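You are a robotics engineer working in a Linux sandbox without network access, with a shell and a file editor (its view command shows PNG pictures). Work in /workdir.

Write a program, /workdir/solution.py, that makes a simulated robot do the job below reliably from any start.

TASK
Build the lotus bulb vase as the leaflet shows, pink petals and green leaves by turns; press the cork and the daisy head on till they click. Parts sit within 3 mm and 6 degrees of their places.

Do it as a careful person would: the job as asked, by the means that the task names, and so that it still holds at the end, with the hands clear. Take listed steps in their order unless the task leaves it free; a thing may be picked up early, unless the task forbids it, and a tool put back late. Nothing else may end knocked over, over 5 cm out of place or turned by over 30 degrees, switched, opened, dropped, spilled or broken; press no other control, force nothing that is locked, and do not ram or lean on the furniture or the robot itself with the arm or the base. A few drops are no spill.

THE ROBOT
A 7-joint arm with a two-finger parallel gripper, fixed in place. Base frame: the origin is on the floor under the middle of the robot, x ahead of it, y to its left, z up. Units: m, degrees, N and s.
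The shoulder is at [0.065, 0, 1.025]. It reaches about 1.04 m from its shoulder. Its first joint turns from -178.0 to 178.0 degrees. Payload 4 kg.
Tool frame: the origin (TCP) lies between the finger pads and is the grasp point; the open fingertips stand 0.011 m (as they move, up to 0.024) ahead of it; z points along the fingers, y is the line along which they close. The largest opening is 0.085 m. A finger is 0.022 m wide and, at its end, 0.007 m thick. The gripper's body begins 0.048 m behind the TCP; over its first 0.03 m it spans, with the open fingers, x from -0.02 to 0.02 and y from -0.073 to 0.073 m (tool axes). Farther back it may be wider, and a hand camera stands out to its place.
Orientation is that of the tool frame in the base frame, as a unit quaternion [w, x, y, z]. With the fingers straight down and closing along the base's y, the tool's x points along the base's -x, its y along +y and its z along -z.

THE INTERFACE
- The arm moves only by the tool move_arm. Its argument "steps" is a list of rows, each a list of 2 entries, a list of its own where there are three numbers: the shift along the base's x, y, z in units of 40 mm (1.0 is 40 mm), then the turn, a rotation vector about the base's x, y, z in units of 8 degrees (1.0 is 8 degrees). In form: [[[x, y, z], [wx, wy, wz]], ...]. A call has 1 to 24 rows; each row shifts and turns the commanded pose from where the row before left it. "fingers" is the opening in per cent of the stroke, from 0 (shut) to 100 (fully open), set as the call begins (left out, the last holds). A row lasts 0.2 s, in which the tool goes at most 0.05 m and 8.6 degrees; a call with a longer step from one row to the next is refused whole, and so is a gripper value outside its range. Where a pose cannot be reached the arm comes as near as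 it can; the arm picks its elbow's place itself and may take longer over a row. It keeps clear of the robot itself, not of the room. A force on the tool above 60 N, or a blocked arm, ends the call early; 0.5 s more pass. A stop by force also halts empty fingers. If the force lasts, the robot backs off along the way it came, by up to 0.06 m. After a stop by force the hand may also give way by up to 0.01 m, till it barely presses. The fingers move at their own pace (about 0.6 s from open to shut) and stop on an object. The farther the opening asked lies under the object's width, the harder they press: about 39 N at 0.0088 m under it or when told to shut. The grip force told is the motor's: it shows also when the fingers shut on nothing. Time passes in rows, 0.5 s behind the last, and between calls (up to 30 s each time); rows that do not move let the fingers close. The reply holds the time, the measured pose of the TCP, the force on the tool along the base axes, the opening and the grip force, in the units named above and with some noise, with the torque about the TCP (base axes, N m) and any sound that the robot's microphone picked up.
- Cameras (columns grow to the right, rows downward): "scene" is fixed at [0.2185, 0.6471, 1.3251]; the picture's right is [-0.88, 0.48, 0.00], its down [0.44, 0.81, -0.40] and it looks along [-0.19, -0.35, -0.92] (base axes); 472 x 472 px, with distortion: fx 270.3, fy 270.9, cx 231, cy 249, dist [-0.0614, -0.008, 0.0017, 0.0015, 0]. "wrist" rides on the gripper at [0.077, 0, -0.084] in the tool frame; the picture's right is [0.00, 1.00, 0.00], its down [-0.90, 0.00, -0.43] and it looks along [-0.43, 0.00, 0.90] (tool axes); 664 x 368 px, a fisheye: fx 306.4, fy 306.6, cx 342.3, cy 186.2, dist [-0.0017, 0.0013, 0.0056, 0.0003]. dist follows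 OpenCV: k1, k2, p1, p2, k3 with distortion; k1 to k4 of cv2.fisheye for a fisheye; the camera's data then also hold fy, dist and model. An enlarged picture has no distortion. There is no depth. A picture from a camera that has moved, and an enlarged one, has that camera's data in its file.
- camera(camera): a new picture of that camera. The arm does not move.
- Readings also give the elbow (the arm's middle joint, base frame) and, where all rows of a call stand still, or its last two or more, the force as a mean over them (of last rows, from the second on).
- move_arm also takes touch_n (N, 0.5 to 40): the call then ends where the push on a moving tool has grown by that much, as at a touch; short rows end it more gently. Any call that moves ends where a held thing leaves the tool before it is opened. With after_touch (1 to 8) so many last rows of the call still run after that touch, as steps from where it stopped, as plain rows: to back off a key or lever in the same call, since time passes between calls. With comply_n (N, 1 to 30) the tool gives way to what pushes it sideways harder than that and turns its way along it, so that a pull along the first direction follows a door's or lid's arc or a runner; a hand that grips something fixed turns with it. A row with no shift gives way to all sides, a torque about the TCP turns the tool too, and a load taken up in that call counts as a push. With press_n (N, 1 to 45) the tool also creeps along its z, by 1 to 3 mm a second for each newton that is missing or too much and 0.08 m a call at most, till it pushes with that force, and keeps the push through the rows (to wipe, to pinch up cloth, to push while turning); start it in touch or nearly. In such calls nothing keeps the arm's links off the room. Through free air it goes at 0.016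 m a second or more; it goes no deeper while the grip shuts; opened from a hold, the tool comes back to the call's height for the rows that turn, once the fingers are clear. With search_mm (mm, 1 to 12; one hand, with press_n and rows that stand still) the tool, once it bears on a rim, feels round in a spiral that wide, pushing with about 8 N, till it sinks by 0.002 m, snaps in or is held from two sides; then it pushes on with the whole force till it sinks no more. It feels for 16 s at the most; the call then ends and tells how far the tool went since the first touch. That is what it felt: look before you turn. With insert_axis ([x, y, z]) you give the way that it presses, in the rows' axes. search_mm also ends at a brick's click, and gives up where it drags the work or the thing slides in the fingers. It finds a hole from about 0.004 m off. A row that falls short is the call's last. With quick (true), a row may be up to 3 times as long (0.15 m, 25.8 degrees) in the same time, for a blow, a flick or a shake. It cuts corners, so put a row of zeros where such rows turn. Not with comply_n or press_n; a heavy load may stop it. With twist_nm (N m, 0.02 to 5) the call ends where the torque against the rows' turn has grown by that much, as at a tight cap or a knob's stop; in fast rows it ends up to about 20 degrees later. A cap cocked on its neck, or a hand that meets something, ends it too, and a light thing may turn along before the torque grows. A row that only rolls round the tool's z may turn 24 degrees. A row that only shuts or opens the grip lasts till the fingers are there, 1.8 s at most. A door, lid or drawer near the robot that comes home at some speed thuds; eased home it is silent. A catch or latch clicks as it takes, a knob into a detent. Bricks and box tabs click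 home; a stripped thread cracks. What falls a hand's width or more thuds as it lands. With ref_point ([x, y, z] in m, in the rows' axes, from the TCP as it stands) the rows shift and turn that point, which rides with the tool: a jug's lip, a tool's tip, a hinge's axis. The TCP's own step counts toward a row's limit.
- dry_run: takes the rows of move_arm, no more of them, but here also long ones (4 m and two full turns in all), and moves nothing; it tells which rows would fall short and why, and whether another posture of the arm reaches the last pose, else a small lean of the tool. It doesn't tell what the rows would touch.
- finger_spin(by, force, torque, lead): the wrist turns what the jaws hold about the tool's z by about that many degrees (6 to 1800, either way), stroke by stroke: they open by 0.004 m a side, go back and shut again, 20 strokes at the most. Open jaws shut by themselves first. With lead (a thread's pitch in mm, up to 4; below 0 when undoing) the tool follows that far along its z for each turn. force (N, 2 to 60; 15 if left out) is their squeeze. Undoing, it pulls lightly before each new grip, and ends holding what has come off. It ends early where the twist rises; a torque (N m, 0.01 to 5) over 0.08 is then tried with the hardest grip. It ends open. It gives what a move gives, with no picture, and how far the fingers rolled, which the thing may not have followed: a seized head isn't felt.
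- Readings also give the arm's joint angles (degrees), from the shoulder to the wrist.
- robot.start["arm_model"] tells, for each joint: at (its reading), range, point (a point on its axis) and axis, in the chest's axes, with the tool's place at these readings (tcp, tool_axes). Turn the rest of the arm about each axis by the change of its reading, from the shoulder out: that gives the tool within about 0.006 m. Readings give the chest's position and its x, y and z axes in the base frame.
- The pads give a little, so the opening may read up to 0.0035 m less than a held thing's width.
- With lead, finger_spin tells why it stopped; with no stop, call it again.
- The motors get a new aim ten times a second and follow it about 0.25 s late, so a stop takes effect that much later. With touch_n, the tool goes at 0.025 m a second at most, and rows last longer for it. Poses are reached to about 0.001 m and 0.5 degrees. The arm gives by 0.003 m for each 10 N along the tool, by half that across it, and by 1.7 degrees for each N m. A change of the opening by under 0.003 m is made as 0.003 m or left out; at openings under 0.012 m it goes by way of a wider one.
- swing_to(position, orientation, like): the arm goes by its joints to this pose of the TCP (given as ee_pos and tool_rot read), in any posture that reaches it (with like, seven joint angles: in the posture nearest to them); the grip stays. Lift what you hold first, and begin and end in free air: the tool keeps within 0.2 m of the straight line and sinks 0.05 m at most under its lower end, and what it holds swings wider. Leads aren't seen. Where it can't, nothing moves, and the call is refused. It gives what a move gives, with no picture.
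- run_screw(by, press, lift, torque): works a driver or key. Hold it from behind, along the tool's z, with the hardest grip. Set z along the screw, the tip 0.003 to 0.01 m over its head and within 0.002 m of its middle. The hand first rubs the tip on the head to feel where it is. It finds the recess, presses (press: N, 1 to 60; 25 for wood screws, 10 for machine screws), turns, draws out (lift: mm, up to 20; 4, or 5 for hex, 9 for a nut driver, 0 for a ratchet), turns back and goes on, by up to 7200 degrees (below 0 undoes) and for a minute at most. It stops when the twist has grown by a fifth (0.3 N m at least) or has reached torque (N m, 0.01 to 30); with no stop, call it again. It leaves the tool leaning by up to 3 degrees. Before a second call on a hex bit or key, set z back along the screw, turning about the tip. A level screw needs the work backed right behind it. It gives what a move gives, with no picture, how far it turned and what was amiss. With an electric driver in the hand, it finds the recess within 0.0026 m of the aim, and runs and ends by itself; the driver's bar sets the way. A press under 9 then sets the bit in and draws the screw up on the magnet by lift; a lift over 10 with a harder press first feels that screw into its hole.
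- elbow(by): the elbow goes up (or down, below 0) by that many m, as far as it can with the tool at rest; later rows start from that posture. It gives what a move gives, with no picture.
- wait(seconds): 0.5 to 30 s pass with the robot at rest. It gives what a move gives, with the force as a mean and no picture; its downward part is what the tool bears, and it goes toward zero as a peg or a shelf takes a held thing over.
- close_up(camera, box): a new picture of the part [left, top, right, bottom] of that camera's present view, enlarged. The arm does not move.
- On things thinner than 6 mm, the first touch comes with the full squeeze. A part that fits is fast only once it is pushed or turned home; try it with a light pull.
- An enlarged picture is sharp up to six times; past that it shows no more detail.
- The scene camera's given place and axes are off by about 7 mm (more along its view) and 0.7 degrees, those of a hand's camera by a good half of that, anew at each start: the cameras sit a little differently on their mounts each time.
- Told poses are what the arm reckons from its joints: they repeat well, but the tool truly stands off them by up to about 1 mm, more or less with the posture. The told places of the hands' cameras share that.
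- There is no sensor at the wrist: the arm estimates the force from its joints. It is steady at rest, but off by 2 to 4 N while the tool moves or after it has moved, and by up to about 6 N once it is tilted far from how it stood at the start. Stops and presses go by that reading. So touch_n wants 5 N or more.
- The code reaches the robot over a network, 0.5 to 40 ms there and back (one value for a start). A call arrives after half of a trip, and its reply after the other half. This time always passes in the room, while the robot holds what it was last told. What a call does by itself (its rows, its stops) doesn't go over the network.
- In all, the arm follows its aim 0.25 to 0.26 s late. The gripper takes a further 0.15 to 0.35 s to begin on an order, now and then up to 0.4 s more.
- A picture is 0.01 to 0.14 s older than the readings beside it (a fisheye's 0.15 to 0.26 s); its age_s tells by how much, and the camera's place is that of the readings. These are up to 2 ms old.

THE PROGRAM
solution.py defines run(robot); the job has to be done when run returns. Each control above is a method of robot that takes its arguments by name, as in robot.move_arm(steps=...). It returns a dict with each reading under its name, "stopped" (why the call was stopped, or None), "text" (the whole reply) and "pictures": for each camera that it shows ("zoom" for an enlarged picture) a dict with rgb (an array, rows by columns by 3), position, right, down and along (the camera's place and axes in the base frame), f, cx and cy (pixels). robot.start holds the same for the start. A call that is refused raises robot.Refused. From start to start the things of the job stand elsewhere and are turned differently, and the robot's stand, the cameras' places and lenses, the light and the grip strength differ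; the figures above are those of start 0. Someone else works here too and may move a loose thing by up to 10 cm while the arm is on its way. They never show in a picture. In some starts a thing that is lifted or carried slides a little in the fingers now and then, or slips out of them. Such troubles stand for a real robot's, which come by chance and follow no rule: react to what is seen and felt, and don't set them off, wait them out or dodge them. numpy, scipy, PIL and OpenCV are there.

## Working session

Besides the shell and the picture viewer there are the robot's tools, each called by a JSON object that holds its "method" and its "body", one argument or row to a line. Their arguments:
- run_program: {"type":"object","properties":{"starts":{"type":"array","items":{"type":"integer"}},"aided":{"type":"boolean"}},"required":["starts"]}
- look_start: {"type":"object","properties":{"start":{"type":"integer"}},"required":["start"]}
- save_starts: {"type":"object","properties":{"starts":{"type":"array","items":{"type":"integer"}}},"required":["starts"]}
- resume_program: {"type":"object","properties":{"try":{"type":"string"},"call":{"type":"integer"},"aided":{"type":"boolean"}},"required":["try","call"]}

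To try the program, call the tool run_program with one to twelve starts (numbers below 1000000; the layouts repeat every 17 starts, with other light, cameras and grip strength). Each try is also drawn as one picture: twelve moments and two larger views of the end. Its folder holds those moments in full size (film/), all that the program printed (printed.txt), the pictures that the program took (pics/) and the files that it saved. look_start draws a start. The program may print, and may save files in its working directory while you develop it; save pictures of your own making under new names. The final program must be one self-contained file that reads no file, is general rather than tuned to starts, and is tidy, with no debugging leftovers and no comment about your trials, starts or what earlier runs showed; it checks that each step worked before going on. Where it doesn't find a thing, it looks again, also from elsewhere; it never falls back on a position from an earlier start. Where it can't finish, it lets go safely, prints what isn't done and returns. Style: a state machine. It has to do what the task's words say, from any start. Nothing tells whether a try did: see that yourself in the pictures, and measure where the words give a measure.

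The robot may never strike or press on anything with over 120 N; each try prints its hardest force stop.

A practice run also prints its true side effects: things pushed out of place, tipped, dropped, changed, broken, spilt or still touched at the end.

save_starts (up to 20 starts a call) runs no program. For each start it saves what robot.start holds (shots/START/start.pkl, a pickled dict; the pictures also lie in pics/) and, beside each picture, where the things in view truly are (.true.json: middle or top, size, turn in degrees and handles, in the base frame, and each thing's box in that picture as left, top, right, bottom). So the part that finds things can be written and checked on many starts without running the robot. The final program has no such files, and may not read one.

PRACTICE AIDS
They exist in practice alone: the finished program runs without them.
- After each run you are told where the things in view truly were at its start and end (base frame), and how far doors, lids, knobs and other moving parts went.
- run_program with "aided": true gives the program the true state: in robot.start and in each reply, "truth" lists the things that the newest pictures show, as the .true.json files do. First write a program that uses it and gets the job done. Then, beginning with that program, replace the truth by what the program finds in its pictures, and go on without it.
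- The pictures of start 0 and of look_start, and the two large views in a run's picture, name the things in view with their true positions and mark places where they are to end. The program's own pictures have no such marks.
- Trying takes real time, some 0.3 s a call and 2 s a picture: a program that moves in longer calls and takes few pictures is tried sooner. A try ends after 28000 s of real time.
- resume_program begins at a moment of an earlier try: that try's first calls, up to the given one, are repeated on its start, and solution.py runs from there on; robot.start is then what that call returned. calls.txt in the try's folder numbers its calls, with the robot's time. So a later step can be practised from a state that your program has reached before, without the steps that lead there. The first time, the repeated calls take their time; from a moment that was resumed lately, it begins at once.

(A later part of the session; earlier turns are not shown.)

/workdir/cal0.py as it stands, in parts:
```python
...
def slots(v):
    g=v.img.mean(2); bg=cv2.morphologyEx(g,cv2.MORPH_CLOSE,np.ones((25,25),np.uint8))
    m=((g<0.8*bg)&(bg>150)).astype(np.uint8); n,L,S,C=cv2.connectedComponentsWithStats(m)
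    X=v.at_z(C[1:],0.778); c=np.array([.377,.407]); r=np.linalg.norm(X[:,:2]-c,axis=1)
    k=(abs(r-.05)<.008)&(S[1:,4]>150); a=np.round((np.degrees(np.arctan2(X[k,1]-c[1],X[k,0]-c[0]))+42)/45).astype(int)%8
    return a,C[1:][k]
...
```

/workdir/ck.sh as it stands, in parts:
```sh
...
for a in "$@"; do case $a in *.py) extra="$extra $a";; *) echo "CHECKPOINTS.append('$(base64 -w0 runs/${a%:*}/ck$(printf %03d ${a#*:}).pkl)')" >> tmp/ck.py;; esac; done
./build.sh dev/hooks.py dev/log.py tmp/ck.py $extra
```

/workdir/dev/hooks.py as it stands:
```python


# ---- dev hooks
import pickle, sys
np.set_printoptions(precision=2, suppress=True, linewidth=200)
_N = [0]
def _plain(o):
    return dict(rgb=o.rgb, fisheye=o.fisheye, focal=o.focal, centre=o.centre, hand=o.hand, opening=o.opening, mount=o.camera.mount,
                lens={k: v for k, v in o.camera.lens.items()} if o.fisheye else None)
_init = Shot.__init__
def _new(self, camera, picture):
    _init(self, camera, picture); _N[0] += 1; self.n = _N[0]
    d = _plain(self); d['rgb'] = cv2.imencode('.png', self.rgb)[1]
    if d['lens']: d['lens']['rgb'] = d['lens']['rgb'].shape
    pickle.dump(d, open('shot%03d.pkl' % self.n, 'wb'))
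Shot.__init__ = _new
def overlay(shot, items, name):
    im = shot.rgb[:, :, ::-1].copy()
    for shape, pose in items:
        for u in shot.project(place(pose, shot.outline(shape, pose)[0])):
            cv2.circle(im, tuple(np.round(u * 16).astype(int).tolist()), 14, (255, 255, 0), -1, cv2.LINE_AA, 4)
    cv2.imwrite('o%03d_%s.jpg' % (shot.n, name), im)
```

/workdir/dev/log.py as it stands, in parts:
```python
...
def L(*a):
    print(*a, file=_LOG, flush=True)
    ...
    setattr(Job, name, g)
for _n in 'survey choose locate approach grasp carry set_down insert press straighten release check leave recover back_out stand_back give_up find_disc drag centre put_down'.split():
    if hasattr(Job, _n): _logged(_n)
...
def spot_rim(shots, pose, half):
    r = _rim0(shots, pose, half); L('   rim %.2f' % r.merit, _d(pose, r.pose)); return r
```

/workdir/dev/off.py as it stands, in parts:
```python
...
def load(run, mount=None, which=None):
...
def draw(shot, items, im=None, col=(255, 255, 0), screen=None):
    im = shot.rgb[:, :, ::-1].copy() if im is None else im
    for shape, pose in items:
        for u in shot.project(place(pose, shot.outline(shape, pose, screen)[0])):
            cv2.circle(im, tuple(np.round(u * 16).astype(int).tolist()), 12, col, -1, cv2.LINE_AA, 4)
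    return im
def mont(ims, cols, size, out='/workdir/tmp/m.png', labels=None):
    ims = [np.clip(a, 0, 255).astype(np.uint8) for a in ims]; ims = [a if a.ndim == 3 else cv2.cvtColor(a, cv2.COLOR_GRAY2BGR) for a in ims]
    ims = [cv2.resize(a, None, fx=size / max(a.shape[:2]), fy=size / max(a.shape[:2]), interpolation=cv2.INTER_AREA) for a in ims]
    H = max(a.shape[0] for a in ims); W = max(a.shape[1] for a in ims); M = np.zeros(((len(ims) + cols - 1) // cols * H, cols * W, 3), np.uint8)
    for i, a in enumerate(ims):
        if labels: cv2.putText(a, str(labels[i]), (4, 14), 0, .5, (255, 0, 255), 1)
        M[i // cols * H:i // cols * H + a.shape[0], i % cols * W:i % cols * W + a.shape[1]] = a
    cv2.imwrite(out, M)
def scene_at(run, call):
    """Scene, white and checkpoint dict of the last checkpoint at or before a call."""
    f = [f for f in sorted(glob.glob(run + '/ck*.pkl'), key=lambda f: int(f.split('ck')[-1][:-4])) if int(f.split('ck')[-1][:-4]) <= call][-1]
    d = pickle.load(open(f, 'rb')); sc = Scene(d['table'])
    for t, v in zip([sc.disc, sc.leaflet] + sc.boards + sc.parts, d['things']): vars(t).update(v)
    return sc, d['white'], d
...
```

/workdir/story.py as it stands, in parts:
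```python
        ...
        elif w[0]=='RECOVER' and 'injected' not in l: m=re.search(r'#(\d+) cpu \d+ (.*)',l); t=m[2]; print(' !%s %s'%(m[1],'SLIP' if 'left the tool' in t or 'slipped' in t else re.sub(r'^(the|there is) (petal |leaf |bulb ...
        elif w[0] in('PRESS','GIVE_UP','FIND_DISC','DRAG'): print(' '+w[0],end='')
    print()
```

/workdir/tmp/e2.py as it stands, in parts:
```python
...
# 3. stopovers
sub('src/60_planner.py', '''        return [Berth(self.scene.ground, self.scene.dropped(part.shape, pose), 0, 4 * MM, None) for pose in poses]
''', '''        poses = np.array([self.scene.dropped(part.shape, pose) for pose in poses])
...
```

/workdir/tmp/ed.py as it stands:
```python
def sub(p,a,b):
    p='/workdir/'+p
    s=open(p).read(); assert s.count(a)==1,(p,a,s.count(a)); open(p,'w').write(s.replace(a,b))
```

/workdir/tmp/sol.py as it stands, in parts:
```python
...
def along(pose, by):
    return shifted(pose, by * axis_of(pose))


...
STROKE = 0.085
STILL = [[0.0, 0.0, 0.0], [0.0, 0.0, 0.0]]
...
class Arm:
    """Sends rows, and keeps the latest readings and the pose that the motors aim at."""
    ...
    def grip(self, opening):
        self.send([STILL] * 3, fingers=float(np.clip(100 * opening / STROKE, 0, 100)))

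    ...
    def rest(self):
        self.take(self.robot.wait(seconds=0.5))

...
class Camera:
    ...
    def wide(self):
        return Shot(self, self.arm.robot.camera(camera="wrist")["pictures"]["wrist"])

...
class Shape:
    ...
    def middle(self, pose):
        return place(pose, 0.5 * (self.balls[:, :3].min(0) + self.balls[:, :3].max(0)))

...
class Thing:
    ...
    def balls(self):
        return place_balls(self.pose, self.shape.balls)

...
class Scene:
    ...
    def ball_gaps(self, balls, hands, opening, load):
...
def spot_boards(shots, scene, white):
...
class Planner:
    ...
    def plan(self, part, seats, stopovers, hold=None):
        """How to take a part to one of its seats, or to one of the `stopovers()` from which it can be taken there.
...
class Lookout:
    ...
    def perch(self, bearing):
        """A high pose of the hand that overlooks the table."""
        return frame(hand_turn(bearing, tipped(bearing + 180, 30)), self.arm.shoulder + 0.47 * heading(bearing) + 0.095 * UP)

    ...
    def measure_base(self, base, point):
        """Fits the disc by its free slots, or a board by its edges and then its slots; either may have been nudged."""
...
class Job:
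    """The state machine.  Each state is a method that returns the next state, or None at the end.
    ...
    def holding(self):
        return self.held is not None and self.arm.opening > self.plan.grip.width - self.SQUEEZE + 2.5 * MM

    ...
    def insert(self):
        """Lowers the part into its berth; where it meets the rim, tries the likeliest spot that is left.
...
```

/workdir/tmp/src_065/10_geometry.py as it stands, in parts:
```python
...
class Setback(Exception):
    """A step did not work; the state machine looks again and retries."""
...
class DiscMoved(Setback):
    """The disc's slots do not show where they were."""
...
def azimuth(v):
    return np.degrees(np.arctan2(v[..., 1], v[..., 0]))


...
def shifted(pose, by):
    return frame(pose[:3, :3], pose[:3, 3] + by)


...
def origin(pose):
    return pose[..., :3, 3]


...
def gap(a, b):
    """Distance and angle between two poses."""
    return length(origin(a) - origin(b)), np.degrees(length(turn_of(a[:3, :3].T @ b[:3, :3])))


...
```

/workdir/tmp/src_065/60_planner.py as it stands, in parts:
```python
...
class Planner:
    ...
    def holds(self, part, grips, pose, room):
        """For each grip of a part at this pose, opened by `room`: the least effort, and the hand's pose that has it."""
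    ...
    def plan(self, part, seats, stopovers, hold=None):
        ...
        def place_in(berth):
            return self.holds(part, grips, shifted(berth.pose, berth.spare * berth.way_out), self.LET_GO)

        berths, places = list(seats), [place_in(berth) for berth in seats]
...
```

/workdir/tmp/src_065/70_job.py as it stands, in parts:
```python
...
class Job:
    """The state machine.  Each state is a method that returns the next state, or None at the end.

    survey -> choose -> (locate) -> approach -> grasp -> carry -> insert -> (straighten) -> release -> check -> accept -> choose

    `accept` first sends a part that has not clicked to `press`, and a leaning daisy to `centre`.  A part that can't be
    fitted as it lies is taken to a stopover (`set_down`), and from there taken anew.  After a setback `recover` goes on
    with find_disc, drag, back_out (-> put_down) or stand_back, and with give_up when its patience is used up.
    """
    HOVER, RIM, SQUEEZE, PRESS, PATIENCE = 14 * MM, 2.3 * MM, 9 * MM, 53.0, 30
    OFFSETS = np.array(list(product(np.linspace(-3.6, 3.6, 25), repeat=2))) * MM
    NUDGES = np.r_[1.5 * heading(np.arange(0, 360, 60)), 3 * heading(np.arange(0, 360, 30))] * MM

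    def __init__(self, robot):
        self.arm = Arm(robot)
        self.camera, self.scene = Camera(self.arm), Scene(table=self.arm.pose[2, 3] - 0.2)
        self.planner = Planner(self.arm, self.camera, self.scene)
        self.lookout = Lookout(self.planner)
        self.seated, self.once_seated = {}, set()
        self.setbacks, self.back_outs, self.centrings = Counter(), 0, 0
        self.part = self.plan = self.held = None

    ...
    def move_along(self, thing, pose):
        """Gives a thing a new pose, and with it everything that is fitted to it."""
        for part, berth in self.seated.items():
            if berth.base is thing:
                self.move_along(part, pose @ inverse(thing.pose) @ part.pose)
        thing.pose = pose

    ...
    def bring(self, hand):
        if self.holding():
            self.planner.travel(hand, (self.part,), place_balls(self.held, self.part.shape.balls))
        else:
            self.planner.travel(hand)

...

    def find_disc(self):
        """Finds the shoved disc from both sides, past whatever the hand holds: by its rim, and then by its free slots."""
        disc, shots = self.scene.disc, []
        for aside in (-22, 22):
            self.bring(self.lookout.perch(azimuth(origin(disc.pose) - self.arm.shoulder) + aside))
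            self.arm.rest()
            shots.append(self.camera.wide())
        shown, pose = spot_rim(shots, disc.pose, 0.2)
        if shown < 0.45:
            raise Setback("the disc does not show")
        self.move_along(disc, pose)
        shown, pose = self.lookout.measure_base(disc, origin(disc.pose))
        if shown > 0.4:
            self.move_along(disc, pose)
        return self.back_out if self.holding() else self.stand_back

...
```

```bash
cd /workdir && awk '/^CHOOSE petal #220/{f=1} /^DRAG/{f=0} f' runs/065_start125/log.txt | cut -c1-220; sed -n '226,234p;261,269p' runs/065_start125/calls.txt; awk '/^CHOOSE leaf #422/{f=1} /^CHOOSE leaf #526/{f=0} f' runs/045_start67/log.txt | cut -c1-220 | grep -v study; sed -n '428,434p;498,504p' runs/045_start67/calls.txt; cat src/20_arm.py
```

```text
CHOOSE petal #220 cpu 54
APPROACH petal #220 cpu 54
   plan w18 cost 3.50 lean 12->12 roll 138->-59 final ('trimmings board', None) [ -0.  -26.9  38.3] pitch 78 open 24 cpu 55
   confirm petal True 0.93/0.84 [243.7 484.6 779. ] tilt 90.0 moved [-0.5 -0.4  0. ] shot 50
GRASP petal #225 cpu 55
     #227 5 {'touch_n': 7} z808.1 F [0.7, 0.1, 0.0] w24.0 0.0 |  | 
     #228 2 {'touch_n': 7} z805.9 F [0.1, 0.9, 0.3] w24.0 0.1 |  | 
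     #229 5 {} z803.9 F [-1.1, -1.6, 8.7] w24.0 0.1 |  | 
     #230 3 {'fingers': 10.588235294117649} z803.9 F [-1.2, 0.8, 8.7] w17.5 36.2 |  | 
CARRY petal #231 cpu 55
     #233 24 {} z939.8 F [0.5, 0.3, -0.1] w8.1 0.1 | stopped in row 15: the held thing left the tool | heard: thud
RECOVER petal #233 cpu 62 the hand did not get where it should (stopped in row 15: the held thing left the tool; the commanded pose is now the measured one)
   short -95.58
STAND_BACK petal #233 cpu 62
LOCATE petal #236 cpu 62
   study petal True 0.94/0.84 [483.3 129.7 768.7] axis az 82 tilt 89.9 x tilt 87.6 sunk 0.7 from [463. 203. 770.] shots [51, 52, 53] cpu 63
   study petal True 0.87/0.87 [483.4 130.6 768.3] axis az 82 tilt 90.4 x tilt 92.4 sunk 1.1 from [483. 130. 769.] shots [54, 55, 56] cpu 65
CHOOSE petal #255 cpu 65
APPROACH petal #255 cpu 65
   plan w18 cost 3.80 lean 25->25 roll 37->-48 final ('trimmings board', None) [ -0.  -27.5  28.2] pitch 65 open 24 cpu 66
   confirm petal True 0.97/0.89 [483.4 130.7 769. ] tilt 90.0 moved [0.  0.1 0. ] shot 57
GRASP petal #260 cpu 66
     #262 5 {'touch_n': 7} z799.7 F [0.5, -0.7, 1.9] w24.0 0.1 |  | 
     #263 8 {'touch_n': 9} z798.9 F [1.5, -0.5, 0.6] w24.0 0.1 |  | 
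     #264 2 {'touch_n': 7} z796.3 F [0.7, -0.4, 0.9] w24.0 0.1 |  | 
     #265 5 {} z794.2 F [-1.8, -1.7, 11.5] w24.0 0.6 |  | 
     #266 3 {'fingers': 10.588235294117649} z794.6 F [-0.2, -2.6, 11.7] w17.5 37.0 |  | 
CARRY petal #267 cpu 66
     #268 24 {} z838.2 F [-0.4, -0.6, 0.9] w8.1 0.2 | stopped in row 13: the held thing left the tool | 
RECOVER petal #268 cpu 67 the hand did not get where it should (stopped in row 13: the held thing left the tool; the commanded pose is now the measured one)
   short 18.64
STAND_BACK petal #268 cpu 67
LOCATE petal #271 cpu 67
   study petal True 1.02/0.85 [522.4 132.8 773.1] axis az 45 tilt 90.6 x tilt 117.2 sunk -0.3 from [526. 127. 781.] shots [58, 59, 60] cpu 68
CHOOSE petal #281 cpu 68
APPROACH petal #281 cpu 68
RECOVER petal #281 cpu 69 there is no way to move the petal
226 383.8 s move_arm
227 385.3 s move_arm
228 386.3 s move_arm
229 387.8 s move_arm
230 389.7 s move_arm
231 391.8 s move_arm
232 403.4 s move_arm
233 406.8 s move_arm
234 408.3 s move_arm
261 462.6 s move_arm
262 464.1 s move_arm
263 466.2 s move_arm
264 467.2 s move_arm
265 468.7 s move_arm
266 470.4 s move_arm
267 472.3 s move_arm
268 475.9 s move_arm
269 477.4 s move_arm
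CHOOSE leaf #422 cpu 57
APPROACH leaf #422 cpu 57
   plan w18 cost 4.50 lean 25->25 roll -0->-44 final ('trimmings board', None) [ 0.  27.5 32.8] pitch 115 open 24 cpu 58
   confirm leaf True 1.13/0.96 [277.  378.2 778.7] tilt 90.0 moved [0.5 0.1 0. ] shot 89
GRASP leaf #426 cpu 58
     #428 5 {'touch_n': 7} z808.9 F [0.2, -0.2, -0.5] w24.1 0.0 |  | 
     #429 2 {'touch_n': 7} z806.4 F [1.2, -0.1, -0.1] w24.1 0.0 |  | 
     #430 5 {} z803.8 F [-0.6, 0.1, 9.1] w24.1 0.1 |  | 
     #431 3 {'fingers': 10.588235294117649} z803.9 F [1.3, 1.6, 11.0] w17.5 41.8 |  | 
CARRY leaf #432 cpu 58
     #433 24 {} z890.0 F [-0.6, 0.3, -0.8] w5.9 0.2 | stopped in row 13: the held thing left the tool | heard: thud
RECOVER leaf #433 cpu 60 the hand did not get where it should (stopped in row 13: the held thing left the tool; the commanded pose is now the measured one)
   short 286.18
STAND_BACK leaf #433 cpu 60
LOCATE leaf #436 cpu 60
CHOOSE leaf #456 cpu 63
APPROACH leaf #456 cpu 63
   plan w18 cost 3.00 lean 25->65 roll 46->-153 final ('petal board', None) [ -0.  -27.5  33.2] pitch 65 open 24 cpu 64
   confirm leaf True 0.94/0.85 [382.3 282.7 760.7] tilt 90.0 moved [-0.  -0.3  0. ] shot 96
GRASP leaf #461 cpu 65
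     #463 5 {'touch_n': 7} z791.0 F [0.6, 1.1, 0.5] w24.1 0.1 |  | 
     #464 8 {'touch_n': 9} z791.2 F [1.2, 0.9, 0.1] w24.1 0.0 |  | 
     #465 3 {'touch_n': 7} z788.8 F [0.2, 0.8, -0.5] w24.1 0.0 |  | 
     #466 5 {} z786.1 F [-0.4, -1.2, 10.3] w24.1 0.4 |  | 
     #467 3 {'fingers': 10.588235294117649} z786.4 F [-1.6, -2.6, 14.7] w8.8 1.5 |  | 
RECOVER leaf #467 cpu 65 the fingers missed the leaf
STAND_BACK leaf #467 cpu 65
LOCATE leaf #470 cpu 65
CHOOSE leaf #490 cpu 71
APPROACH leaf #490 cpu 71
   plan w18 cost 3.00 lean 25->65 roll 58->-153 final ('petal board', None) [ -0.  -27.5  33.2] pitch 65 open 24 cpu 72
   confirm leaf True 0.78/0.88 [364.4 342.3 760.7] tilt 90.0 moved [-0.2 -0.4  0. ] shot 103
GRASP leaf #496 cpu 72
     #498 5 {'touch_n': 7} z791.1 F [0.3, 1.7, 0.3] w23.4 0.0 |  | 
     #499 3 {'touch_n': 7} z787.7 F [-0.4, 1.3, 1.1] w23.4 0.0 |  | 
     #500 5 {} z785.8 F [0.1, 0.4, 9.6] w23.4 0.4 |  | 
     #501 3 {'fingers': 10.588235294117649} z786.1 F [0.2, 0.0, 10.5] w17.5 42.3 |  | 
CARRY leaf #502 cpu 72
     #503 24 {} z830.3 F [0.6, 0.9, -1.4] w9.5 0.0 | stopped in row 9: the held thing left the tool | 
RECOVER leaf #503 cpu 72 the hand did not get where it should (stopped in row 9: the held thing left the tool; the commanded pose is now the measured one)
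   short 38.42
STAND_BACK leaf #503 cpu 72
LOCATE leaf #506 cpu 72
428 693.6 s move_arm
429 694.5 s move_arm
430 696.0 s move_arm
431 698.0 s move_arm
432 699.9 s move_arm
433 704.2 s move_arm
434 705.4 s move_arm
498 835.9 s move_arm
499 837.0 s move_arm
500 838.5 s move_arm
501 840.5 s move_arm
502 842.4 s move_arm
503 845.0 s move_arm
504 846.3 s move_arm


# --------------------------------------------------------------------------------------- arm

STROKE = 0.085
STILL = [[0.0, 0.0, 0.0], [0.0, 0.0, 0.0]]


def fingertip(opening):
    """How far the fingertips stand ahead of the TCP."""
    return np.sqrt(0.057 ** 2 - (opening / 2 - 0.0047) ** 2) - 0.0327


@lru_cache(None)
def hand_boxes(opening):
    """The hand as boxes in the tool frame: their middles and half sizes.  The first two are the pads."""
    h, tip = opening / 2 / MM, fingertip(opening) / MM
    swung = np.arcsin(37.8 / 57) - np.arcsin((h - 4.7) / 57) - 0.13
    knuckle = np.array([30.6 + 31.8 * np.cos(swung), -83.8 + 31.8 * np.sin(swung)])
    pairs = [(11, h, h + 7, tip - 37.5, tip),
             (8.5, h + 7, h + 13, tip - 40, tip - 5),
             (14, h, h + 22, tip - 58, tip - 36),
             (19, 0.5 * h + 3, h + 14, -80, tip - 42),
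             (14, 24, knuckle[0] + 5, -95, knuckle[1])]
    pairs += [(14, y - 12, y + 7, z - 8, z + 8) for y, z in np.linspace([h + 26, tip - 51], knuckle, 4)]
    spans = [s for x, y0, y1, z0, z1 in pairs for s in ((-x, x, y0, y1, z0, z1), (-x, x, -y1, -y0, z0, z1))]
    spans += [(-16, 16, -42, 42, -105, -48), (-37.5, 37.5, -24, 24, -150, -104), (-24, 24, -37.5, 37.5, -150, -104),
              (-54, -30, -18, 18, -121, -85), (62, 99, -15, 15, -117, -84), (35, 65, -8, 8, -128, -104),
              (30, 80, -47, 47, -168, -140), (-42, 42, -42, 42, -355, -150)]
    spans = np.array(spans).reshape(-1, 3, 2) * MM
    return spans.mean(2), np.abs(np.diff(spans, axis=2)[..., 0]) / 2


@lru_cache(None)
def hand_dots(opening):
    """Points along the edges of the hand's boxes."""
    dots = []
    for middle, half in zip(*hand_boxes(opening)):
        counts = 2 + (half / (4 * MM if middle[2] > -0.04 else 10 * MM)).astype(int)
        grid = np.array(list(product(*[np.linspace(-1, 1, count) for count in counts])))
        dots.append(middle + half * grid[(np.abs(grid) == 1).sum(1) >= 2])
    return np.concatenate(dots)


def box_gaps(balls, opening):
    """The gap between each ball (last axis: x, y, z in the tool frame, and radius) and each box of the hand."""
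    middles, halves = hand_boxes(opening)
    beyond = np.abs(balls[..., None, :3] - middles) - halves
    return length(np.maximum(beyond, 0)) + np.minimum(beyond.max(-1), 0) - balls[..., 3:]


class Arm:
    """Sends rows, and keeps the latest readings and the pose that the motors aim at."""

    def __init__(self, robot):
        self.robot = robot
        model = robot.start["arm_model"]
        joints = np.array(model["point"])
        self.shoulder = np.array(robot.start["chest position"]) + [joints[0, 0], joints[0, 1], joints[1, 2]]
        self.links = length(joints[3] - joints[1]), length(joints[5] - joints[3]), length(model["tcp"] - joints[5])
        self.clicked = False
        self.take(robot.start)
        self.aim = self.pose

    def take(self, reply):
        w, x, y, z = reply["tool_rot"]
        self.pose = frame(Rotation.from_quat([x, y, z, w]).as_matrix(), reply["ee_pos"])
        self.opening = round(reply["grip_width"], 4)
        self.force = np.array(reply["ft_force"])
        self.joints = np.array(reply["joint angles"])
        self.elbow = np.array(reply["elbow"])
        self.stopped = reply["stopped"]
        self.clicked |= any(word in str(reply.get("heard")) for word in ("snap", "click"))

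    def send(self, rows, **options):
        self.take(self.robot.move_arm(steps=rows, **options))

    def follow(self, poses, step=0.035, **options):
        """Goes through the poses in straight lines; False if the arm was stopped on the way."""
        rows, last = [], self.aim
        for pose in poses:
            shift = origin(pose) - origin(last)
            rotation = np.degrees(turn_of(pose[:3, :3] @ last[:3, :3].T))
            count = int(max(length(shift) / step, length(rotation) / 7.0)) + 1
            rows += [[(shift / count / 0.04).tolist(), (rotation / count / 8.0).tolist()]] * count
            last = pose
        for start in range(0, len(rows), 24):
            self.send(rows[start:start + 24], **options)
            if self.stopped:
                self.aim = self.pose
                return False
        distance, angle = gap(last, self.pose)
        if distance > 3 * MM or angle > 1.5:
            self.aim = self.pose
        else:
            miss = turn_of(self.pose[:3, :3] @ last[:3, :3].T)
            self.aim = frame(spin(0.4 * miss) @ last[:3, :3], origin(last) + 0.4 * (origin(self.pose) - origin(last)))
        return True

    def settle(self, pose, back, tolerance, point=(0.0, 0.0, 0.0)):
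        """Comes at `pose` from the side `back` until, for all the joints' friction, a point of the hand is on its line."""
        for _ in range(7):
            miss = place(self.pose, point) - place(pose, point)
            if length(miss - 0.8 * back * (miss @ back)) < tolerance and gap(self.pose, pose)[1] < 0.7:
                return
            if not self.follow([shifted(pose, 3.9 * MM * back), pose], step=MM, touch_n=9):
                return

    def grip(self, opening):
        self.send([STILL] * 3, fingers=float(np.clip(100 * opening / STROKE, 0, 100)))

    def push(self, axis, force, travel):
        """Pushes until a click, this force or this travel, then eases off; the hand is kept on its line as the arm gives."""
        start, unloaded = self.pose, self.force

        def creep(by):
            miss = origin(start) - origin(self.pose)
            shift = 0.85 * (miss - axis * (miss @ axis)) + by * axis
            rotation = 0.6 * turn_of(start[:3, :3] @ self.pose[:3, :3].T)
            self.send([[(shift / 0.04).tolist(), (np.degrees(rotation) / 8.0).tolist()], STILL, STILL])
            self.aim = self.pose if self.stopped else frame(spin(rotation) @ self.aim[:3, :3], origin(self.aim) + shift)
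            return (unloaded - self.force) @ axis

        for _ in range(45):
            if creep(2 * MM) > force or self.clicked or self.stopped or (origin(self.pose) - origin(start)) @ axis > travel:
                break
        for _ in range(40):
            if creep(-2.5 * MM) < 2 or (origin(self.pose) - origin(start)) @ axis < 0:
                break

    def rest(self):
        self.take(self.robot.wait(seconds=0.5))

    def unfold(self, pose):
        """Swings through free air to a pose, and into the posture that `posture` reckons with."""
        x, y, z, w = Rotation.from_matrix(pose[:3, :3]).as_quat()
        like = [float(azimuth(origin(pose) - self.shoulder)), 10, 0, 90, 0, 50, 0]
        with suppress(self.robot.Refused):
            self.take(self.robot.swing_to(position=origin(pose).tolist(), orientation=[w, x, y, z], like=like))
            self.aim = self.pose

    def raise_elbow(self):
        """Brings the elbow back up where it has strayed."""
        if length(self.posture(self.pose)[0] - self.elbow) > 0.06:
            self.take(self.robot.elbow(by=0.3))
            self.aim = self.pose

    def posture(self, poses):
        """For hand poses, with the elbow up: its place, its bend, and the wrist's twist, flex and roll."""
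        upper, fore, hand = self.links
        z, side = axis_of(poses), poses[..., :3, 0]
        wrist = origin(poses) - hand * z
        offset = wrist - self.shoulder
        outward = unit(offset * [1, 1, 0])
        bend = np.arccos(np.clip((length(offset) ** 2 - upper ** 2 - fore ** 2) / (2 * upper * fore), -1, 1))
        raised = np.radians(between(offset, UP)) - np.arctan2(fore * np.sin(bend), upper + fore * np.cos(bend))
        elbow = self.shoulder + upper * (np.sin(raised)[..., None] * outward + np.cos(raised)[..., None] * UP)
        forearm = unit(wrist - elbow)
        hinge = unit(np.cross(forearm, z))
        roll = np.degrees(np.arctan2((side * hinge).sum(-1), (side * np.cross(z, hinge)).sum(-1)))
        return elbow, np.degrees(bend), between(hinge, np.cross(UP, outward)), between(forearm, z), roll

    def ease(self, poses):
        """Degrees that the joints have to spare at these poses; below zero a pose is out of reach."""
        _, bend, twist, flex, roll = self.posture(poses)
        return np.min([bend - 18, 138 - bend, 115 - twist, flex - 14, 110 - flex, 170 - np.abs(roll)], 0)
```

```bash
cd /workdir && cat dev/drop.py; cat tmp/d.py; python3 story.py 065_start143; awk '/^CHOOSE bulb/{f=1} /^CHOOSE petal/{f=0} f' runs/065_start143/log.txt | grep -v "^       at" | grep -v "touch_n" | cut -c1-200 | head -70
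```

```text
# ---- injected drops
import random
_rng = random.Random(); _when = {}; _done = set()
_send0 = Arm.send
def _send(self, rows, **o):
    j = _J[0]
    if j and j.held is not None and j.part.name in DROP and j.part not in _done and o.get('touch_n', 9) == 9 and 'fingers' not in o and j.holding():
        if not _when: _rng.seed(int(abs(origin(j.scene.disc.pose)).sum() * 1e7))
        n = _when.setdefault(j.part, _rng.randint(8, 34))
        if n >= len(rows): _when[j.part] -= len(rows)
        else:
            _done.add(j.part)
            if n: _send0(self, rows[:n])
            L('   DROP at', np.round(j.part.shape.middle(self.pose @ j.held) * 1000))
            _send0(self, (rows[n:] + [STILL] * 4)[:4], fingers=min(100., 100 * (self.opening + .012) / STROKE))
            _send0(self, [STILL] * 3, fingers=100 * (j.plan.grip.width - j.SQUEEZE) / STROKE)
            self.stopped = None if self.opening > j.plan.grip.width - .004 else 'injected'; return
    _send0(self, rows, **o)
Arm.send = _send
_give0 = Job.give_up
def _give(self):
    _give0(self)
    if not isinstance(self.part.shape, Stick): return self.leave
    print('GAVE UP', self.part.name, _C[0]); self.part.pose = self.part.pose if self.part.pose is not None else self.part.last
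    self.seated[self.part] = self.free_seats(self.part.name)[0]._replace(base=self.scene.ground); return self.choose
Job.give_up = _give
_rec0 = Job.recover
def _rec(self, state, trouble):
    self.setbacks[self.part] += 1 + 10 * isinstance(trouble, Lost)
    import io, contextlib
    if not isinstance(trouble, Setback): return _rec0(self, state, trouble)
    with contextlib.redirect_stdout(io.StringIO()): return _rec0(self, state, trouble)
Job.recover = _rec
DROP = ('large ring','bulb','small ring','cork')
STOP_AFTER = 4
== 065_start143
large ring #46: p0/0>disc
bulb #69: !69 no way to move the bulb; DRAG st 0.82/0.60 [856 302 787] t104 st 0.72/0.52 [856 303 788] t105
bulb #96: p120/31>table p40/66>disc
small ring #146: p0/0>bulb
cork #177: conf-NO !181 is not where it was; st 0.77/0.63 [718 -57 772] t90 st 0.84/0.51 [718 -56 772] t89
cork #203: p30/60>bulb PRESS
petal #270: p5/6>disc
petal #297: p0/3>disc
petal #335: p10/6>disc
petal #372: p25/28>disc
leaf #427: p10/10>disc
leaf #464: p10/12>disc !550 does not go in;
leaf #584: p30/31>disc
leaf #625: p30/30>disc !715 does not go in;
stem #772: p10/10>cork
daisy #808: p0/0>stem
CHOOSE bulb #96 cpu 52
APPROACH bulb #96 cpu 52
   plan w60 cost 4.75 lean 31->20 roll -154->-16 final ('table', None) [ 9.   0.  36.3] pitch 120 open 74 cpu 53
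   confirm bulb True 0.71/0.76 [856.9 302.5 785.7] tilt 105.0 moved [ 0.7 -0.5 -2.7] shot 28
GRASP bulb #101 cpu 54
     #105 3 {'fingers': 59.99999999999999} z798.5 F [-0.8, 1.3, -2.4] w58.8 38.5 |  | 
CARRY bulb #106 cpu 54
   measure bulb 0.72/0.76 [-0.14 -0.33  0.49] mm [-0.3 -0.5 -0.4] deg shot 30 of 1 off axis [163]
SET_DOWN bulb #112 cpu 55
RELEASE bulb #113 cpu 55
   short -0.40
APPROACH bulb #116 cpu 55
   plan w60 cost 1.73 lean 66->40 roll -140->-60 final ('disc', 0) [ 3.5  0.  45.6] pitch 40 open 74 cpu 55
   confirm bulb True 0.82/0.64 [707.2  41.6 793.6] tilt 105.0 moved [-0.9 -2.8 -0. ] shot 31
GRASP bulb #121 cpu 56
     #125 3 {'fingers': 59.99999999999999} z799.5 F [-2.1, 5.1, -3.5] w59.1 37.6 |  | 
CARRY bulb #126 cpu 56
   measure bulb 0.47/0.54 [ 0.18 -0.69  0.44] mm [-0.5  0.4  0.2] deg shot 33 of 1 off axis [91]
   disc 1.00 [ 0.37  0.07 -0.04] mm [ 0.  -0.1 -0. ] deg shot 34
INSERT bulb #134 cpu 59
RELEASE bulb #140 cpu 59
   short 0.99
CHECK bulb #143 cpu 59
   disc 1.00 [ 0.   -0.19 -0.03] mm [ 0.  0. -0.] deg shot 35
   measure bulb 0.75/0.52 [ 0.03 -0.28  0.23] mm [0.  1.1 0. ] deg shot 36 of 1 off axis [79]
   off [ 0.03 -0.28  0.23] mm [0.  1.1 0. ] deg
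CHOOSE bulb #146 cpu 59
APPROACH small ring #146 cpu 59
   plan w43 cost 0.00 lean 0->1 roll -134->-72 final ('bulb', 0) [ 0.   0.  17.8] pitch 0 open 57 cpu 59
   confirm small ring True 0.69/0.64 [686.1 114.5 777.8] tilt 0.0 moved [ 0.1 -0.1 -0.2] shot 37
GRASP small ring #150 cpu 60
     #154 3 {'fingers': 40.0} z796.3 F [-1.5, 1.2, 2.9] w42.8 49.6 |  | 
CARRY small ring #155 cpu 60
   measure small ring 0.73/0.81 [ 0.26 -0.23  0.01] mm [ 0.1 -0.7 -0.1] deg shot 39 of 1 off axis [38]
   disc 1.00 [ 0.21 -0.33  0.08] mm [ 0.  -0.   0.1] deg shot 40
   measure bulb 0.61/0.49 [-0.49  0.35 -0.11] mm [ 0.  -0.1 -0. ] deg shot 41 of 1 off axis [24]
INSERT small ring #162 cpu 62
RELEASE small ring #170 cpu 63
   short -0.19
CHECK small ring #173 cpu 63
   disc 0.99 [-0.41 -0.   -0.01] mm [ 0. -0. -0.] deg shot 42
   measure bulb 0.73/0.38 [ 0.13 -0.06 -0.27] mm [0. 0. 0.] deg shot 43 of 1 off axis [24]
   measure small ring 0.31/0.53 [-0.17  0.17 -0.14] mm [ 0.   0.1 -0.8] deg shot 44 of 1 off axis [28]
   off [-0.18  0.17 -0.14] mm [0.  0.1 0.2] deg
CHOOSE small ring #177 cpu 64
APPROACH cork #177 cpu 64
   plan w27 cost 0.17 lean 0->1 roll -67->-72 final ('bulb', 0) [ 0.   0.  36.6] pitch 0 open 41 cpu 65
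   confirm cork False 0.10/0.10 [703.3 -21.3 778.9] tilt 0.1 moved [0. 0. 0.] shot 45
RECOVER cork #181 cpu 66 the cork is not where it was
STAND_BACK cork #181 cpu 66
LOCATE cork #184 cpu 66
   study cork True 0.77/0.63 [718.8 -57.  772.5] axis az -126 tilt 90.0 x tilt 180.0 sunk 0.8 from [703. -21. 779.] shots [46, 47, 48] cpu 74
   study cork True 0.84/0.51 [718.7 -56.6 772.5] axis az -127 tilt 89.4 x tilt 179.4 sunk 0.8 from [719. -57. 773.] shots [49, 50, 51] cpu 81
CHOOSE cork #203 cpu 81
APPROACH cork #203 cpu 81
   plan w27 cost 0.91 lean 60->31 roll 141->73 final ('bulb', 0) [10.3  0.  33.9] pitch 30 open 41 cpu 82
   confirm cork True 0.84/0.95 [717.7 -55.7 773.3] tilt 90.0 moved [-1.   0.9 -0. ] shot 52
GRASP cork #208 cpu 82
     #212 3 {'fingers': 21.17647058823529} z783.4 F [1.6, 2.8, -2.3] w24.9 37.4 |  | 
CARRY cork #213 cpu 82
   measure cork 0.56/0.93 [ 0.67 -0.16  0.44] mm [ 0.2 -0.2 -0.7] deg shot 54 of 1 off axis [66]
   disc 1.00 [-0.3  -0.71 -0.18] mm [-0. -0. -0.] deg shot 55
   measure bulb 0.84/0.69 [-0.02 -0.19  0.31] mm [-0.1 -0.2 -0. ] deg shot 56 of 1 off axis [38]
INSERT cork #222 cpu 85
RELEASE cork #227 cpu 86
   short 1.38
CHECK cork #230 cpu 86
   measure cork 0.79/0.94 [0.45 0.25 2.01] mm [-0.   0.9 -0. ] deg shot 57 of 1 off axis [58]
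   off [0.45 0.25 2.01] mm [-0.   0.9 -0. ] deg
PRESS cork #232 cpu 86
```

```bash
cd /workdir && cat > tmp/a.py <<'E'
import sys; sys.path.insert(0,'dev')
from off import *
run='runs/065_start143'
sc,white,d=scene_at(run,96)
S=load(run,d['mount'],which=[29,30,31,32,37,45])
c=sc.parts[3]
ims=[draw(s,[(c.shape,c.pose)]) for s in S.values()]
mont(ims,3,420,labels=list(S))
for n in (31,):
    s=S[n]; print(np.round(s.hand,3))
    h=along(s.hand,0.045); print('gap hand-cork', sc.ball_gaps(c.balls(), np.array([s.hand,h]), 0.074, np.zeros((0,4))))
print(c.shape.middle(c.pose))
E
python3 tmp/a.py; ls runs/065_start143/film; sed -n '106,127p' runs/065_start143/calls.txt | tr '\n' ';'
```

```text
[[ 0.47 -0.54  0.7   0.68]
 [-0.04 -0.8  -0.59  0.07]
 [ 0.88  0.25 -0.4   0.82]
 [ 0.    0.    0.    1.  ]]
gap hand-cork [0.02 0.01]
[ 0.7  -0.02  0.78]
00_0s.png
01_41s.png
02_102s.png
03_177s.png
04_255s.png
05_358s.png
06_496s.png
07_687s.png
08_899s.png
09_1108s.png
10_1295s.png
11_1446s.png
106 212.0 s move_arm;107 218.8 s move_arm;108 220.6 s move_arm;109 221.7 s move_arm;110 221.7 s close_up;111 222.9 s move_arm;112 222.9 s close_up;113 225.8 s move_arm;114 227.2 s move_arm;115 228.3 s move_arm;116 229.6 s move_arm;117 231.5 s move_arm;118 236.9 s move_arm;119 239.9 s elbow;120 240.9 s wait;121 240.9 s close_up;122 242.7 s move_arm;123 244.2 s move_arm;124 245.3 s move_arm;125 247.4 s move_arm;126 249.3 s move_arm;127 255.1 s move_arm;
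```

View /workdir/tmp/m.png

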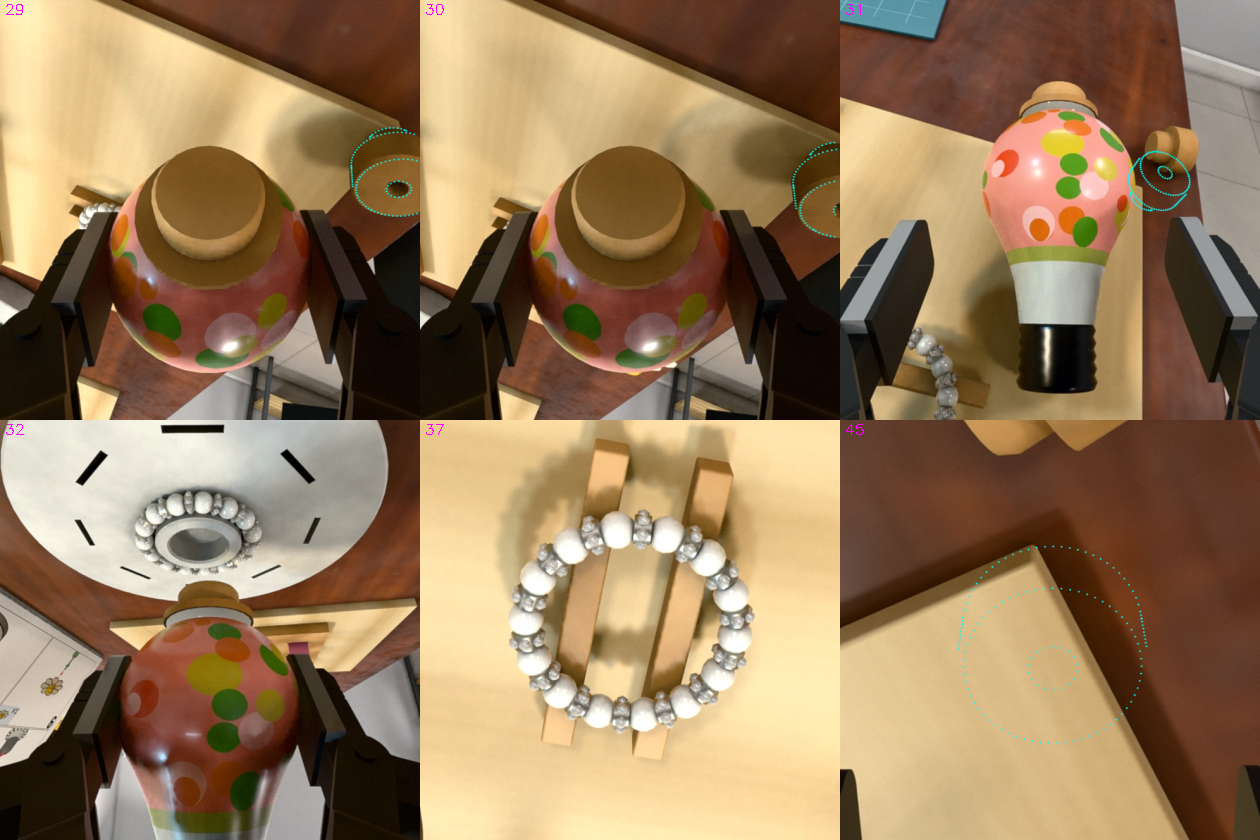

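```bash
cd /workdir && grep -n "DiscMoved" -r src dev | cut -c1-150; sed -n 1,50p src/10_geometry.py; cat tmp/ed.py; cat > tmp/a.py <<'E'
import sys; sys.path.insert(0,'dev')
from off import *
for run in sorted(glob.glob('runs/065_start*')):
    sc,white,d=scene_at(run,60)
    S=load(run,d['mount'],which=range(1,8)); W=[s for s in S.values() if s.fisheye][-2:]
    t=time.time(); r=spot_boards(W,sc,white)
    print(run,[s.n for s in W],[('%.2f'%x.merit, '%.1f mm %.1f deg'%(gap(x.pose,b.pose)[0]*1e3,gap(x.pose,b.pose)[1])) for x,b in zip(r,sc.boards)], '%.1fs'%(time.time()-t))
E
python3 tmp/a.py
```

```text
src/10_geometry.py:36:class DiscMoved(Setback):
src/70_job.py:132:            raise (Setback if missing[0] in self.scene.boards else DiscMoved)(f"the {missing[0].name} is not where it was")
src/70_job.py:415:        if isinstance(trouble, DiscMoved):
"""Builds the lotus bulb vase: ring, bulb, ring, cork, petals, leaves, stem, daisy head.

Every part is found in the hand camera's pictures by fitting its known outline, is looked at again
in the fingers, and is checked in its place before the next one is fetched.  Lengths are in metres
and angles in degrees; a pose is a 4 x 4 matrix.
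"""
from collections import Counter, namedtuple
from contextlib import suppress
from functools import lru_cache
from itertools import chain, product
from operator import itemgetter

import cv2
import numpy as np
from scipy import ndimage
from scipy.optimize import least_squares
from scipy.spatial.transform import Rotation

MM = 0.001
UP = np.array([0.0, 0.0, 1.0])
first, inverse = itemgetter(0), np.linalg.inv


class Setback(Exception):
    """A step did not work; the state machine looks again and retries."""


class Lost(Setback):
    """A part was not found anywhere on the table."""


class OutOfGrasp(Setback):
    """No grip fits a part where it lies."""


class DiscMoved(Setback):
    """The disc's slots do not show where they were."""


# ---------------------------------------------------------------------------------- geometry

def unit(v):
    v = np.asarray(v, float)
    return v / np.maximum(np.linalg.norm(v, axis=-1, keepdims=True), 1e-12)


def length(v):
    return np.linalg.norm(v, axis=-1)


def sub(p,a,b):
    p='/workdir/'+p
    s=open(p).read(); assert s.count(a)==1,(p,a,s.count(a)); open(p,'w').write(s.replace(a,b))
runs/065_start113 [3, 4] [('0.91', '0.9 mm 0.1 deg'), ('0.82', '1.3 mm 0.1 deg')] 1.1s
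runs/065_start114 [3, 4] [('0.91', '1.1 mm 0.1 deg'), ('0.79', '1.5 mm 0.0 deg')] 1.4s
runs/065_start115 [3, 4] [('0.78', '1.3 mm 180.0 deg'), ('0.81', '1.2 mm 0.0 deg')] 1.6s
runs/065_start116 [3, 4] [('0.92', '1.3 mm 0.0 deg'), ('0.86', '1.2 mm 0.0 deg')] 1.3s
runs/065_start117 [3, 4] [('0.73', '2.3 mm 179.9 deg'), ('0.71', '2.7 mm 0.0 deg')] 1.1s
runs/065_start118 [3, 4] [('0.89', '1.2 mm 0.0 deg'), ('0.78', '1.2 mm 0.0 deg')] 1.1s
runs/065_start119 [3, 4] [('0.89', '1.7 mm 0.1 deg'), ('0.79', '1.4 mm 0.0 deg')] 1.0s
runs/065_start120 [3, 4] [('0.91', '0.3 mm 179.9 deg'), ('0.85', '0.2 mm 0.1 deg')] 0.8s
runs/065_start121 [3, 4] [('0.84', '1.0 mm 180.0 deg'), ('0.79', '1.1 mm 0.1 deg')] 1.1s
runs/065_start125 [3, 4] [('0.83', '1.7 mm 0.0 deg'), ('0.75', '1.4 mm 0.0 deg')] 1.1s
runs/065_start126 [3, 4] [('0.57', '11.8 mm 179.9 deg'), ('0.77', '1.0 mm 0.1 deg')] 1.0s
runs/065_start143 [3, 4] [('0.77', '0.4 mm 179.9 deg'), ('0.80', '1.3 mm 0.0 deg')] 0.9s
```

```bash
cd /workdir && cat > tmp/e.py <<'E'
from ed import sub
sub('src/10_geometry.py','''class DiscMoved(Setback):
    """The disc's slots do not show where they were."""
''','''class Shoved(Setback):
    """The disc or a board does not show where it was."""
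''')
sub('src/70_job.py','''            raise (Setback if missing[0] in self.scene.boards else DiscMoved)(f"the {missing[0].name} is not where it was")
''','''            self.shoved = stack[0]
            raise Shoved(f"the {missing[0].name} is not where it was")
''')
sub('src/70_job.py','''        if isinstance(trouble, DiscMoved):
            return self.find_disc
''','''        if isinstance(trouble, Shoved):
            return self.find_base
''')
sub('src/70_job.py','with find_disc, drag,','with find_base, drag,')
sub('src/70_job.py','self.part = self.plan = self.held = None','self.part = self.plan = self.held = self.shoved = None')
sub('src/70_job.py','''    def find_disc(self):
        """Finds the shoved disc from both sides, past whatever the hand holds: by its rim, and then by its free slots."""
        disc, shots = self.scene.disc, []
        for aside in (-22, 22):
            self.bring(self.lookout.perch(azimuth(origin(disc.pose) - self.arm.shoulder) + aside))
            self.arm.rest()
            shots.append(self.camera.wide())
        shown, pose = spot_rim(shots, disc.pose, 0.2)
        if shown < 0.45:
            raise Setback("the disc does not show")
        self.move_along(disc, pose)
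        shown, pose = self.lookout.measure_base(disc, origin(disc.pose))
        if shown > 0.4:
            self.move_along(disc, pose)
''','''    def find_base(self):
        """Finds the shoved disc or board from both sides, past whatever the hand holds, and then measures it."""
        scene, base, shots = self.scene, self.shoved, []
        for aside in (-22, 22):
            self.bring(self.lookout.perch(azimuth(origin(scene.disc.pose) - self.arm.shoulder) + aside))
            self.arm.rest()
            shots.append(self.camera.wide())
        shown, pose = (spot_rim(shots, base.pose, 0.2) if base is scene.disc else
                       spot_boards(shots, scene, self.lookout.white)[scene.boards.index(base)])
        if shown < 0.45:
            raise Setback(f"the {base.name} does not show")
        self.move_along(base, pose)
        shown, pose = self.lookout.measure_base(base, origin(base.pose))
        if shown > 0.4:
            self.move_along(base, pose)
''')
sub('src/60_planner.py','''            return self.holds(part, grips, shifted(berth.pose, berth.spare * berth.way_out), self.LET_GO)
''','''            spread = 0.02 if berth.base is self.scene.ground else self.LET_GO
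            return self.holds(part, grips, shifted(berth.pose, berth.spare * berth.way_out), spread)
''')
sub('dev/log.py','give_up find_disc drag','give_up find_base drag')
E
cd tmp && python3 e.py; cd ..; grep -n "find_disc\|FIND_DISC" story.py src/70_job.py; sed -i 's/FIND_DISC/FIND_BASE/' story.py; cat story.py; cat ck.sh build.sh
```

```text
story.py:16:        elif w[0] in('PRESS','GIVE_UP','FIND_DISC','DRAG'): print(' '+w[0],end='')
# story.py RUN...: one line per part: what happened to it
import sys,re
for run in sys.argv[1:]:
    print('==',run,end='')
    for l in open(f'/workdir/runs/{run}/log.txt'):
        l=re.sub(r'\[ +','[',re.sub(' +',' ',l.strip())); w=l.split()
        if not w: continue
        if w[0]=='CHOOSE': new=True
        elif w[0] in('APPROACH','LOCATE') and new: new=False; print('\n'+l.split(' ',1)[1].split(' cpu')[0],end=':')
        if w[0]=='DROP': print(' DROP',l[8:].replace('.',''),end='')
        elif w[0]=='study': m=re.search(r'(True|False) (\S+) (\[.*?\]) axis az (\S+) tilt (\S+)',l); print(' st%s %s %s t%.0f'%('' if m[1]=='True' else '-NO',m[2],re.sub(r'\.\d*','',m[3]),float(m[5])),end='')
        elif w[0]=='plan': m=re.search(r"lean (\S+).*final \('(\w+).*pitch (\d+)",l); last=' p%s/%s>%s'%(m[3],m[1].split('->')[0],m[2]); 
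        elif w[0] in('GRASP',): print(last,end='')
        elif w[0]=='confirm' and 'False' in l: print(' conf-NO',end='')
        elif w[0]=='RECOVER' and 'injected' not in l: m=re.search(r'#(\d+) cpu \d+ (.*)',l); t=m[2]; print(' !%s %s'%(m[1],'SLIP' if 'left the tool' in t or 'slipped' in t else re.sub(r'^(the|there is) (petal |leaf |bulb |cork )?','',t)[:26]),end=';')
        elif w[0] in('PRESS','GIVE_UP','FIND_BASE','DRAG'): print(' '+w[0],end='')
    print()
#!/bin/bash
# ck.sh MORE RUN:CALL [RUN:CALL...] [extra dev .py files] -> solution.py that restores the matching checkpoint and stops after MORE parts
cd /workdir; echo "MORE = $1; CHECKPOINTS = []" > tmp/ck.py; shift; extra=""
for a in "$@"; do case $a in *.py) extra="$extra $a";; *) echo "CHECKPOINTS.append('$(base64 -w0 runs/${a%:*}/ck$(printf %03d ${a#*:}).pkl)')" >> tmp/ck.py;; esac; done
./build.sh dev/hooks.py dev/log.py tmp/ck.py $extra
#!/bin/bash
# build.sh [dev files...]  -> solution.py
cd /workdir; cat src/*.py "$@" > solution.py; python3 -m py_compile solution.py
```

```bash
cd /workdir && cat > dev/drop2.py <<'E'

# ---- injected drops: each lift has a chance, a few per try
import random
_rng = random.Random(); _when = [None]; _count = [0]; _seeded = []
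_grasp0 = Job.grasp
def _grasp(self):
    if not _seeded: _seeded.append(1); _rng.seed(int(abs(origin(self.scene.disc.pose)).sum() * 1e7))
    _when[0] = None
    r = _grasp0(self)
    if _count[0] < MOST and self.setbacks[self.part] < 2 and _rng.random() < CHANCE.get(self.part.name, CHANCE['']): _when[0] = _rng.randint(1, 24)
    return r
Job.grasp = _grasp
_send0 = Arm.send
def _send(self, rows, **o):
    j = _J[0]
    if _when[0] is not None and j.held is not None and not o and j.holding():
        n = _when[0]
        if n >= len(rows): _when[0] -= len(rows)
        else:
            _when[0] = None; _count[0] += 1
            if n: _send0(self, rows[:n])
            L('   DROP at', np.round(j.part.shape.middle(self.pose @ j.held) * 1000))
            _send0(self, (rows[n:] + [STILL] * 4)[:4], fingers=min(100., 100 * (self.opening + .012) / STROKE))
            _send0(self, [STILL] * 3, fingers=100 * (j.plan.grip.width - j.SQUEEZE) / STROKE)
            self.stopped = None if self.opening > j.plan.grip.width - .004 else 'injected'; return
    if 'touch_n' in o: _when[0] = None
    _send0(self, rows, **o)
Arm.send = _send
_rec0 = Job.recover
def _rec(self, state, trouble):
    import io, contextlib
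    if not isinstance(trouble, Setback): return _rec0(self, state, trouble)
    with contextlib.redirect_stdout(io.StringIO()): return _rec0(self, state, trouble)
Job.recover = _rec
MOST = 3; CHANCE = {'': 0.2}
E
./build.sh dev/hooks.py dev/log.py dev/drop2.py
```

```text
(no output)
```

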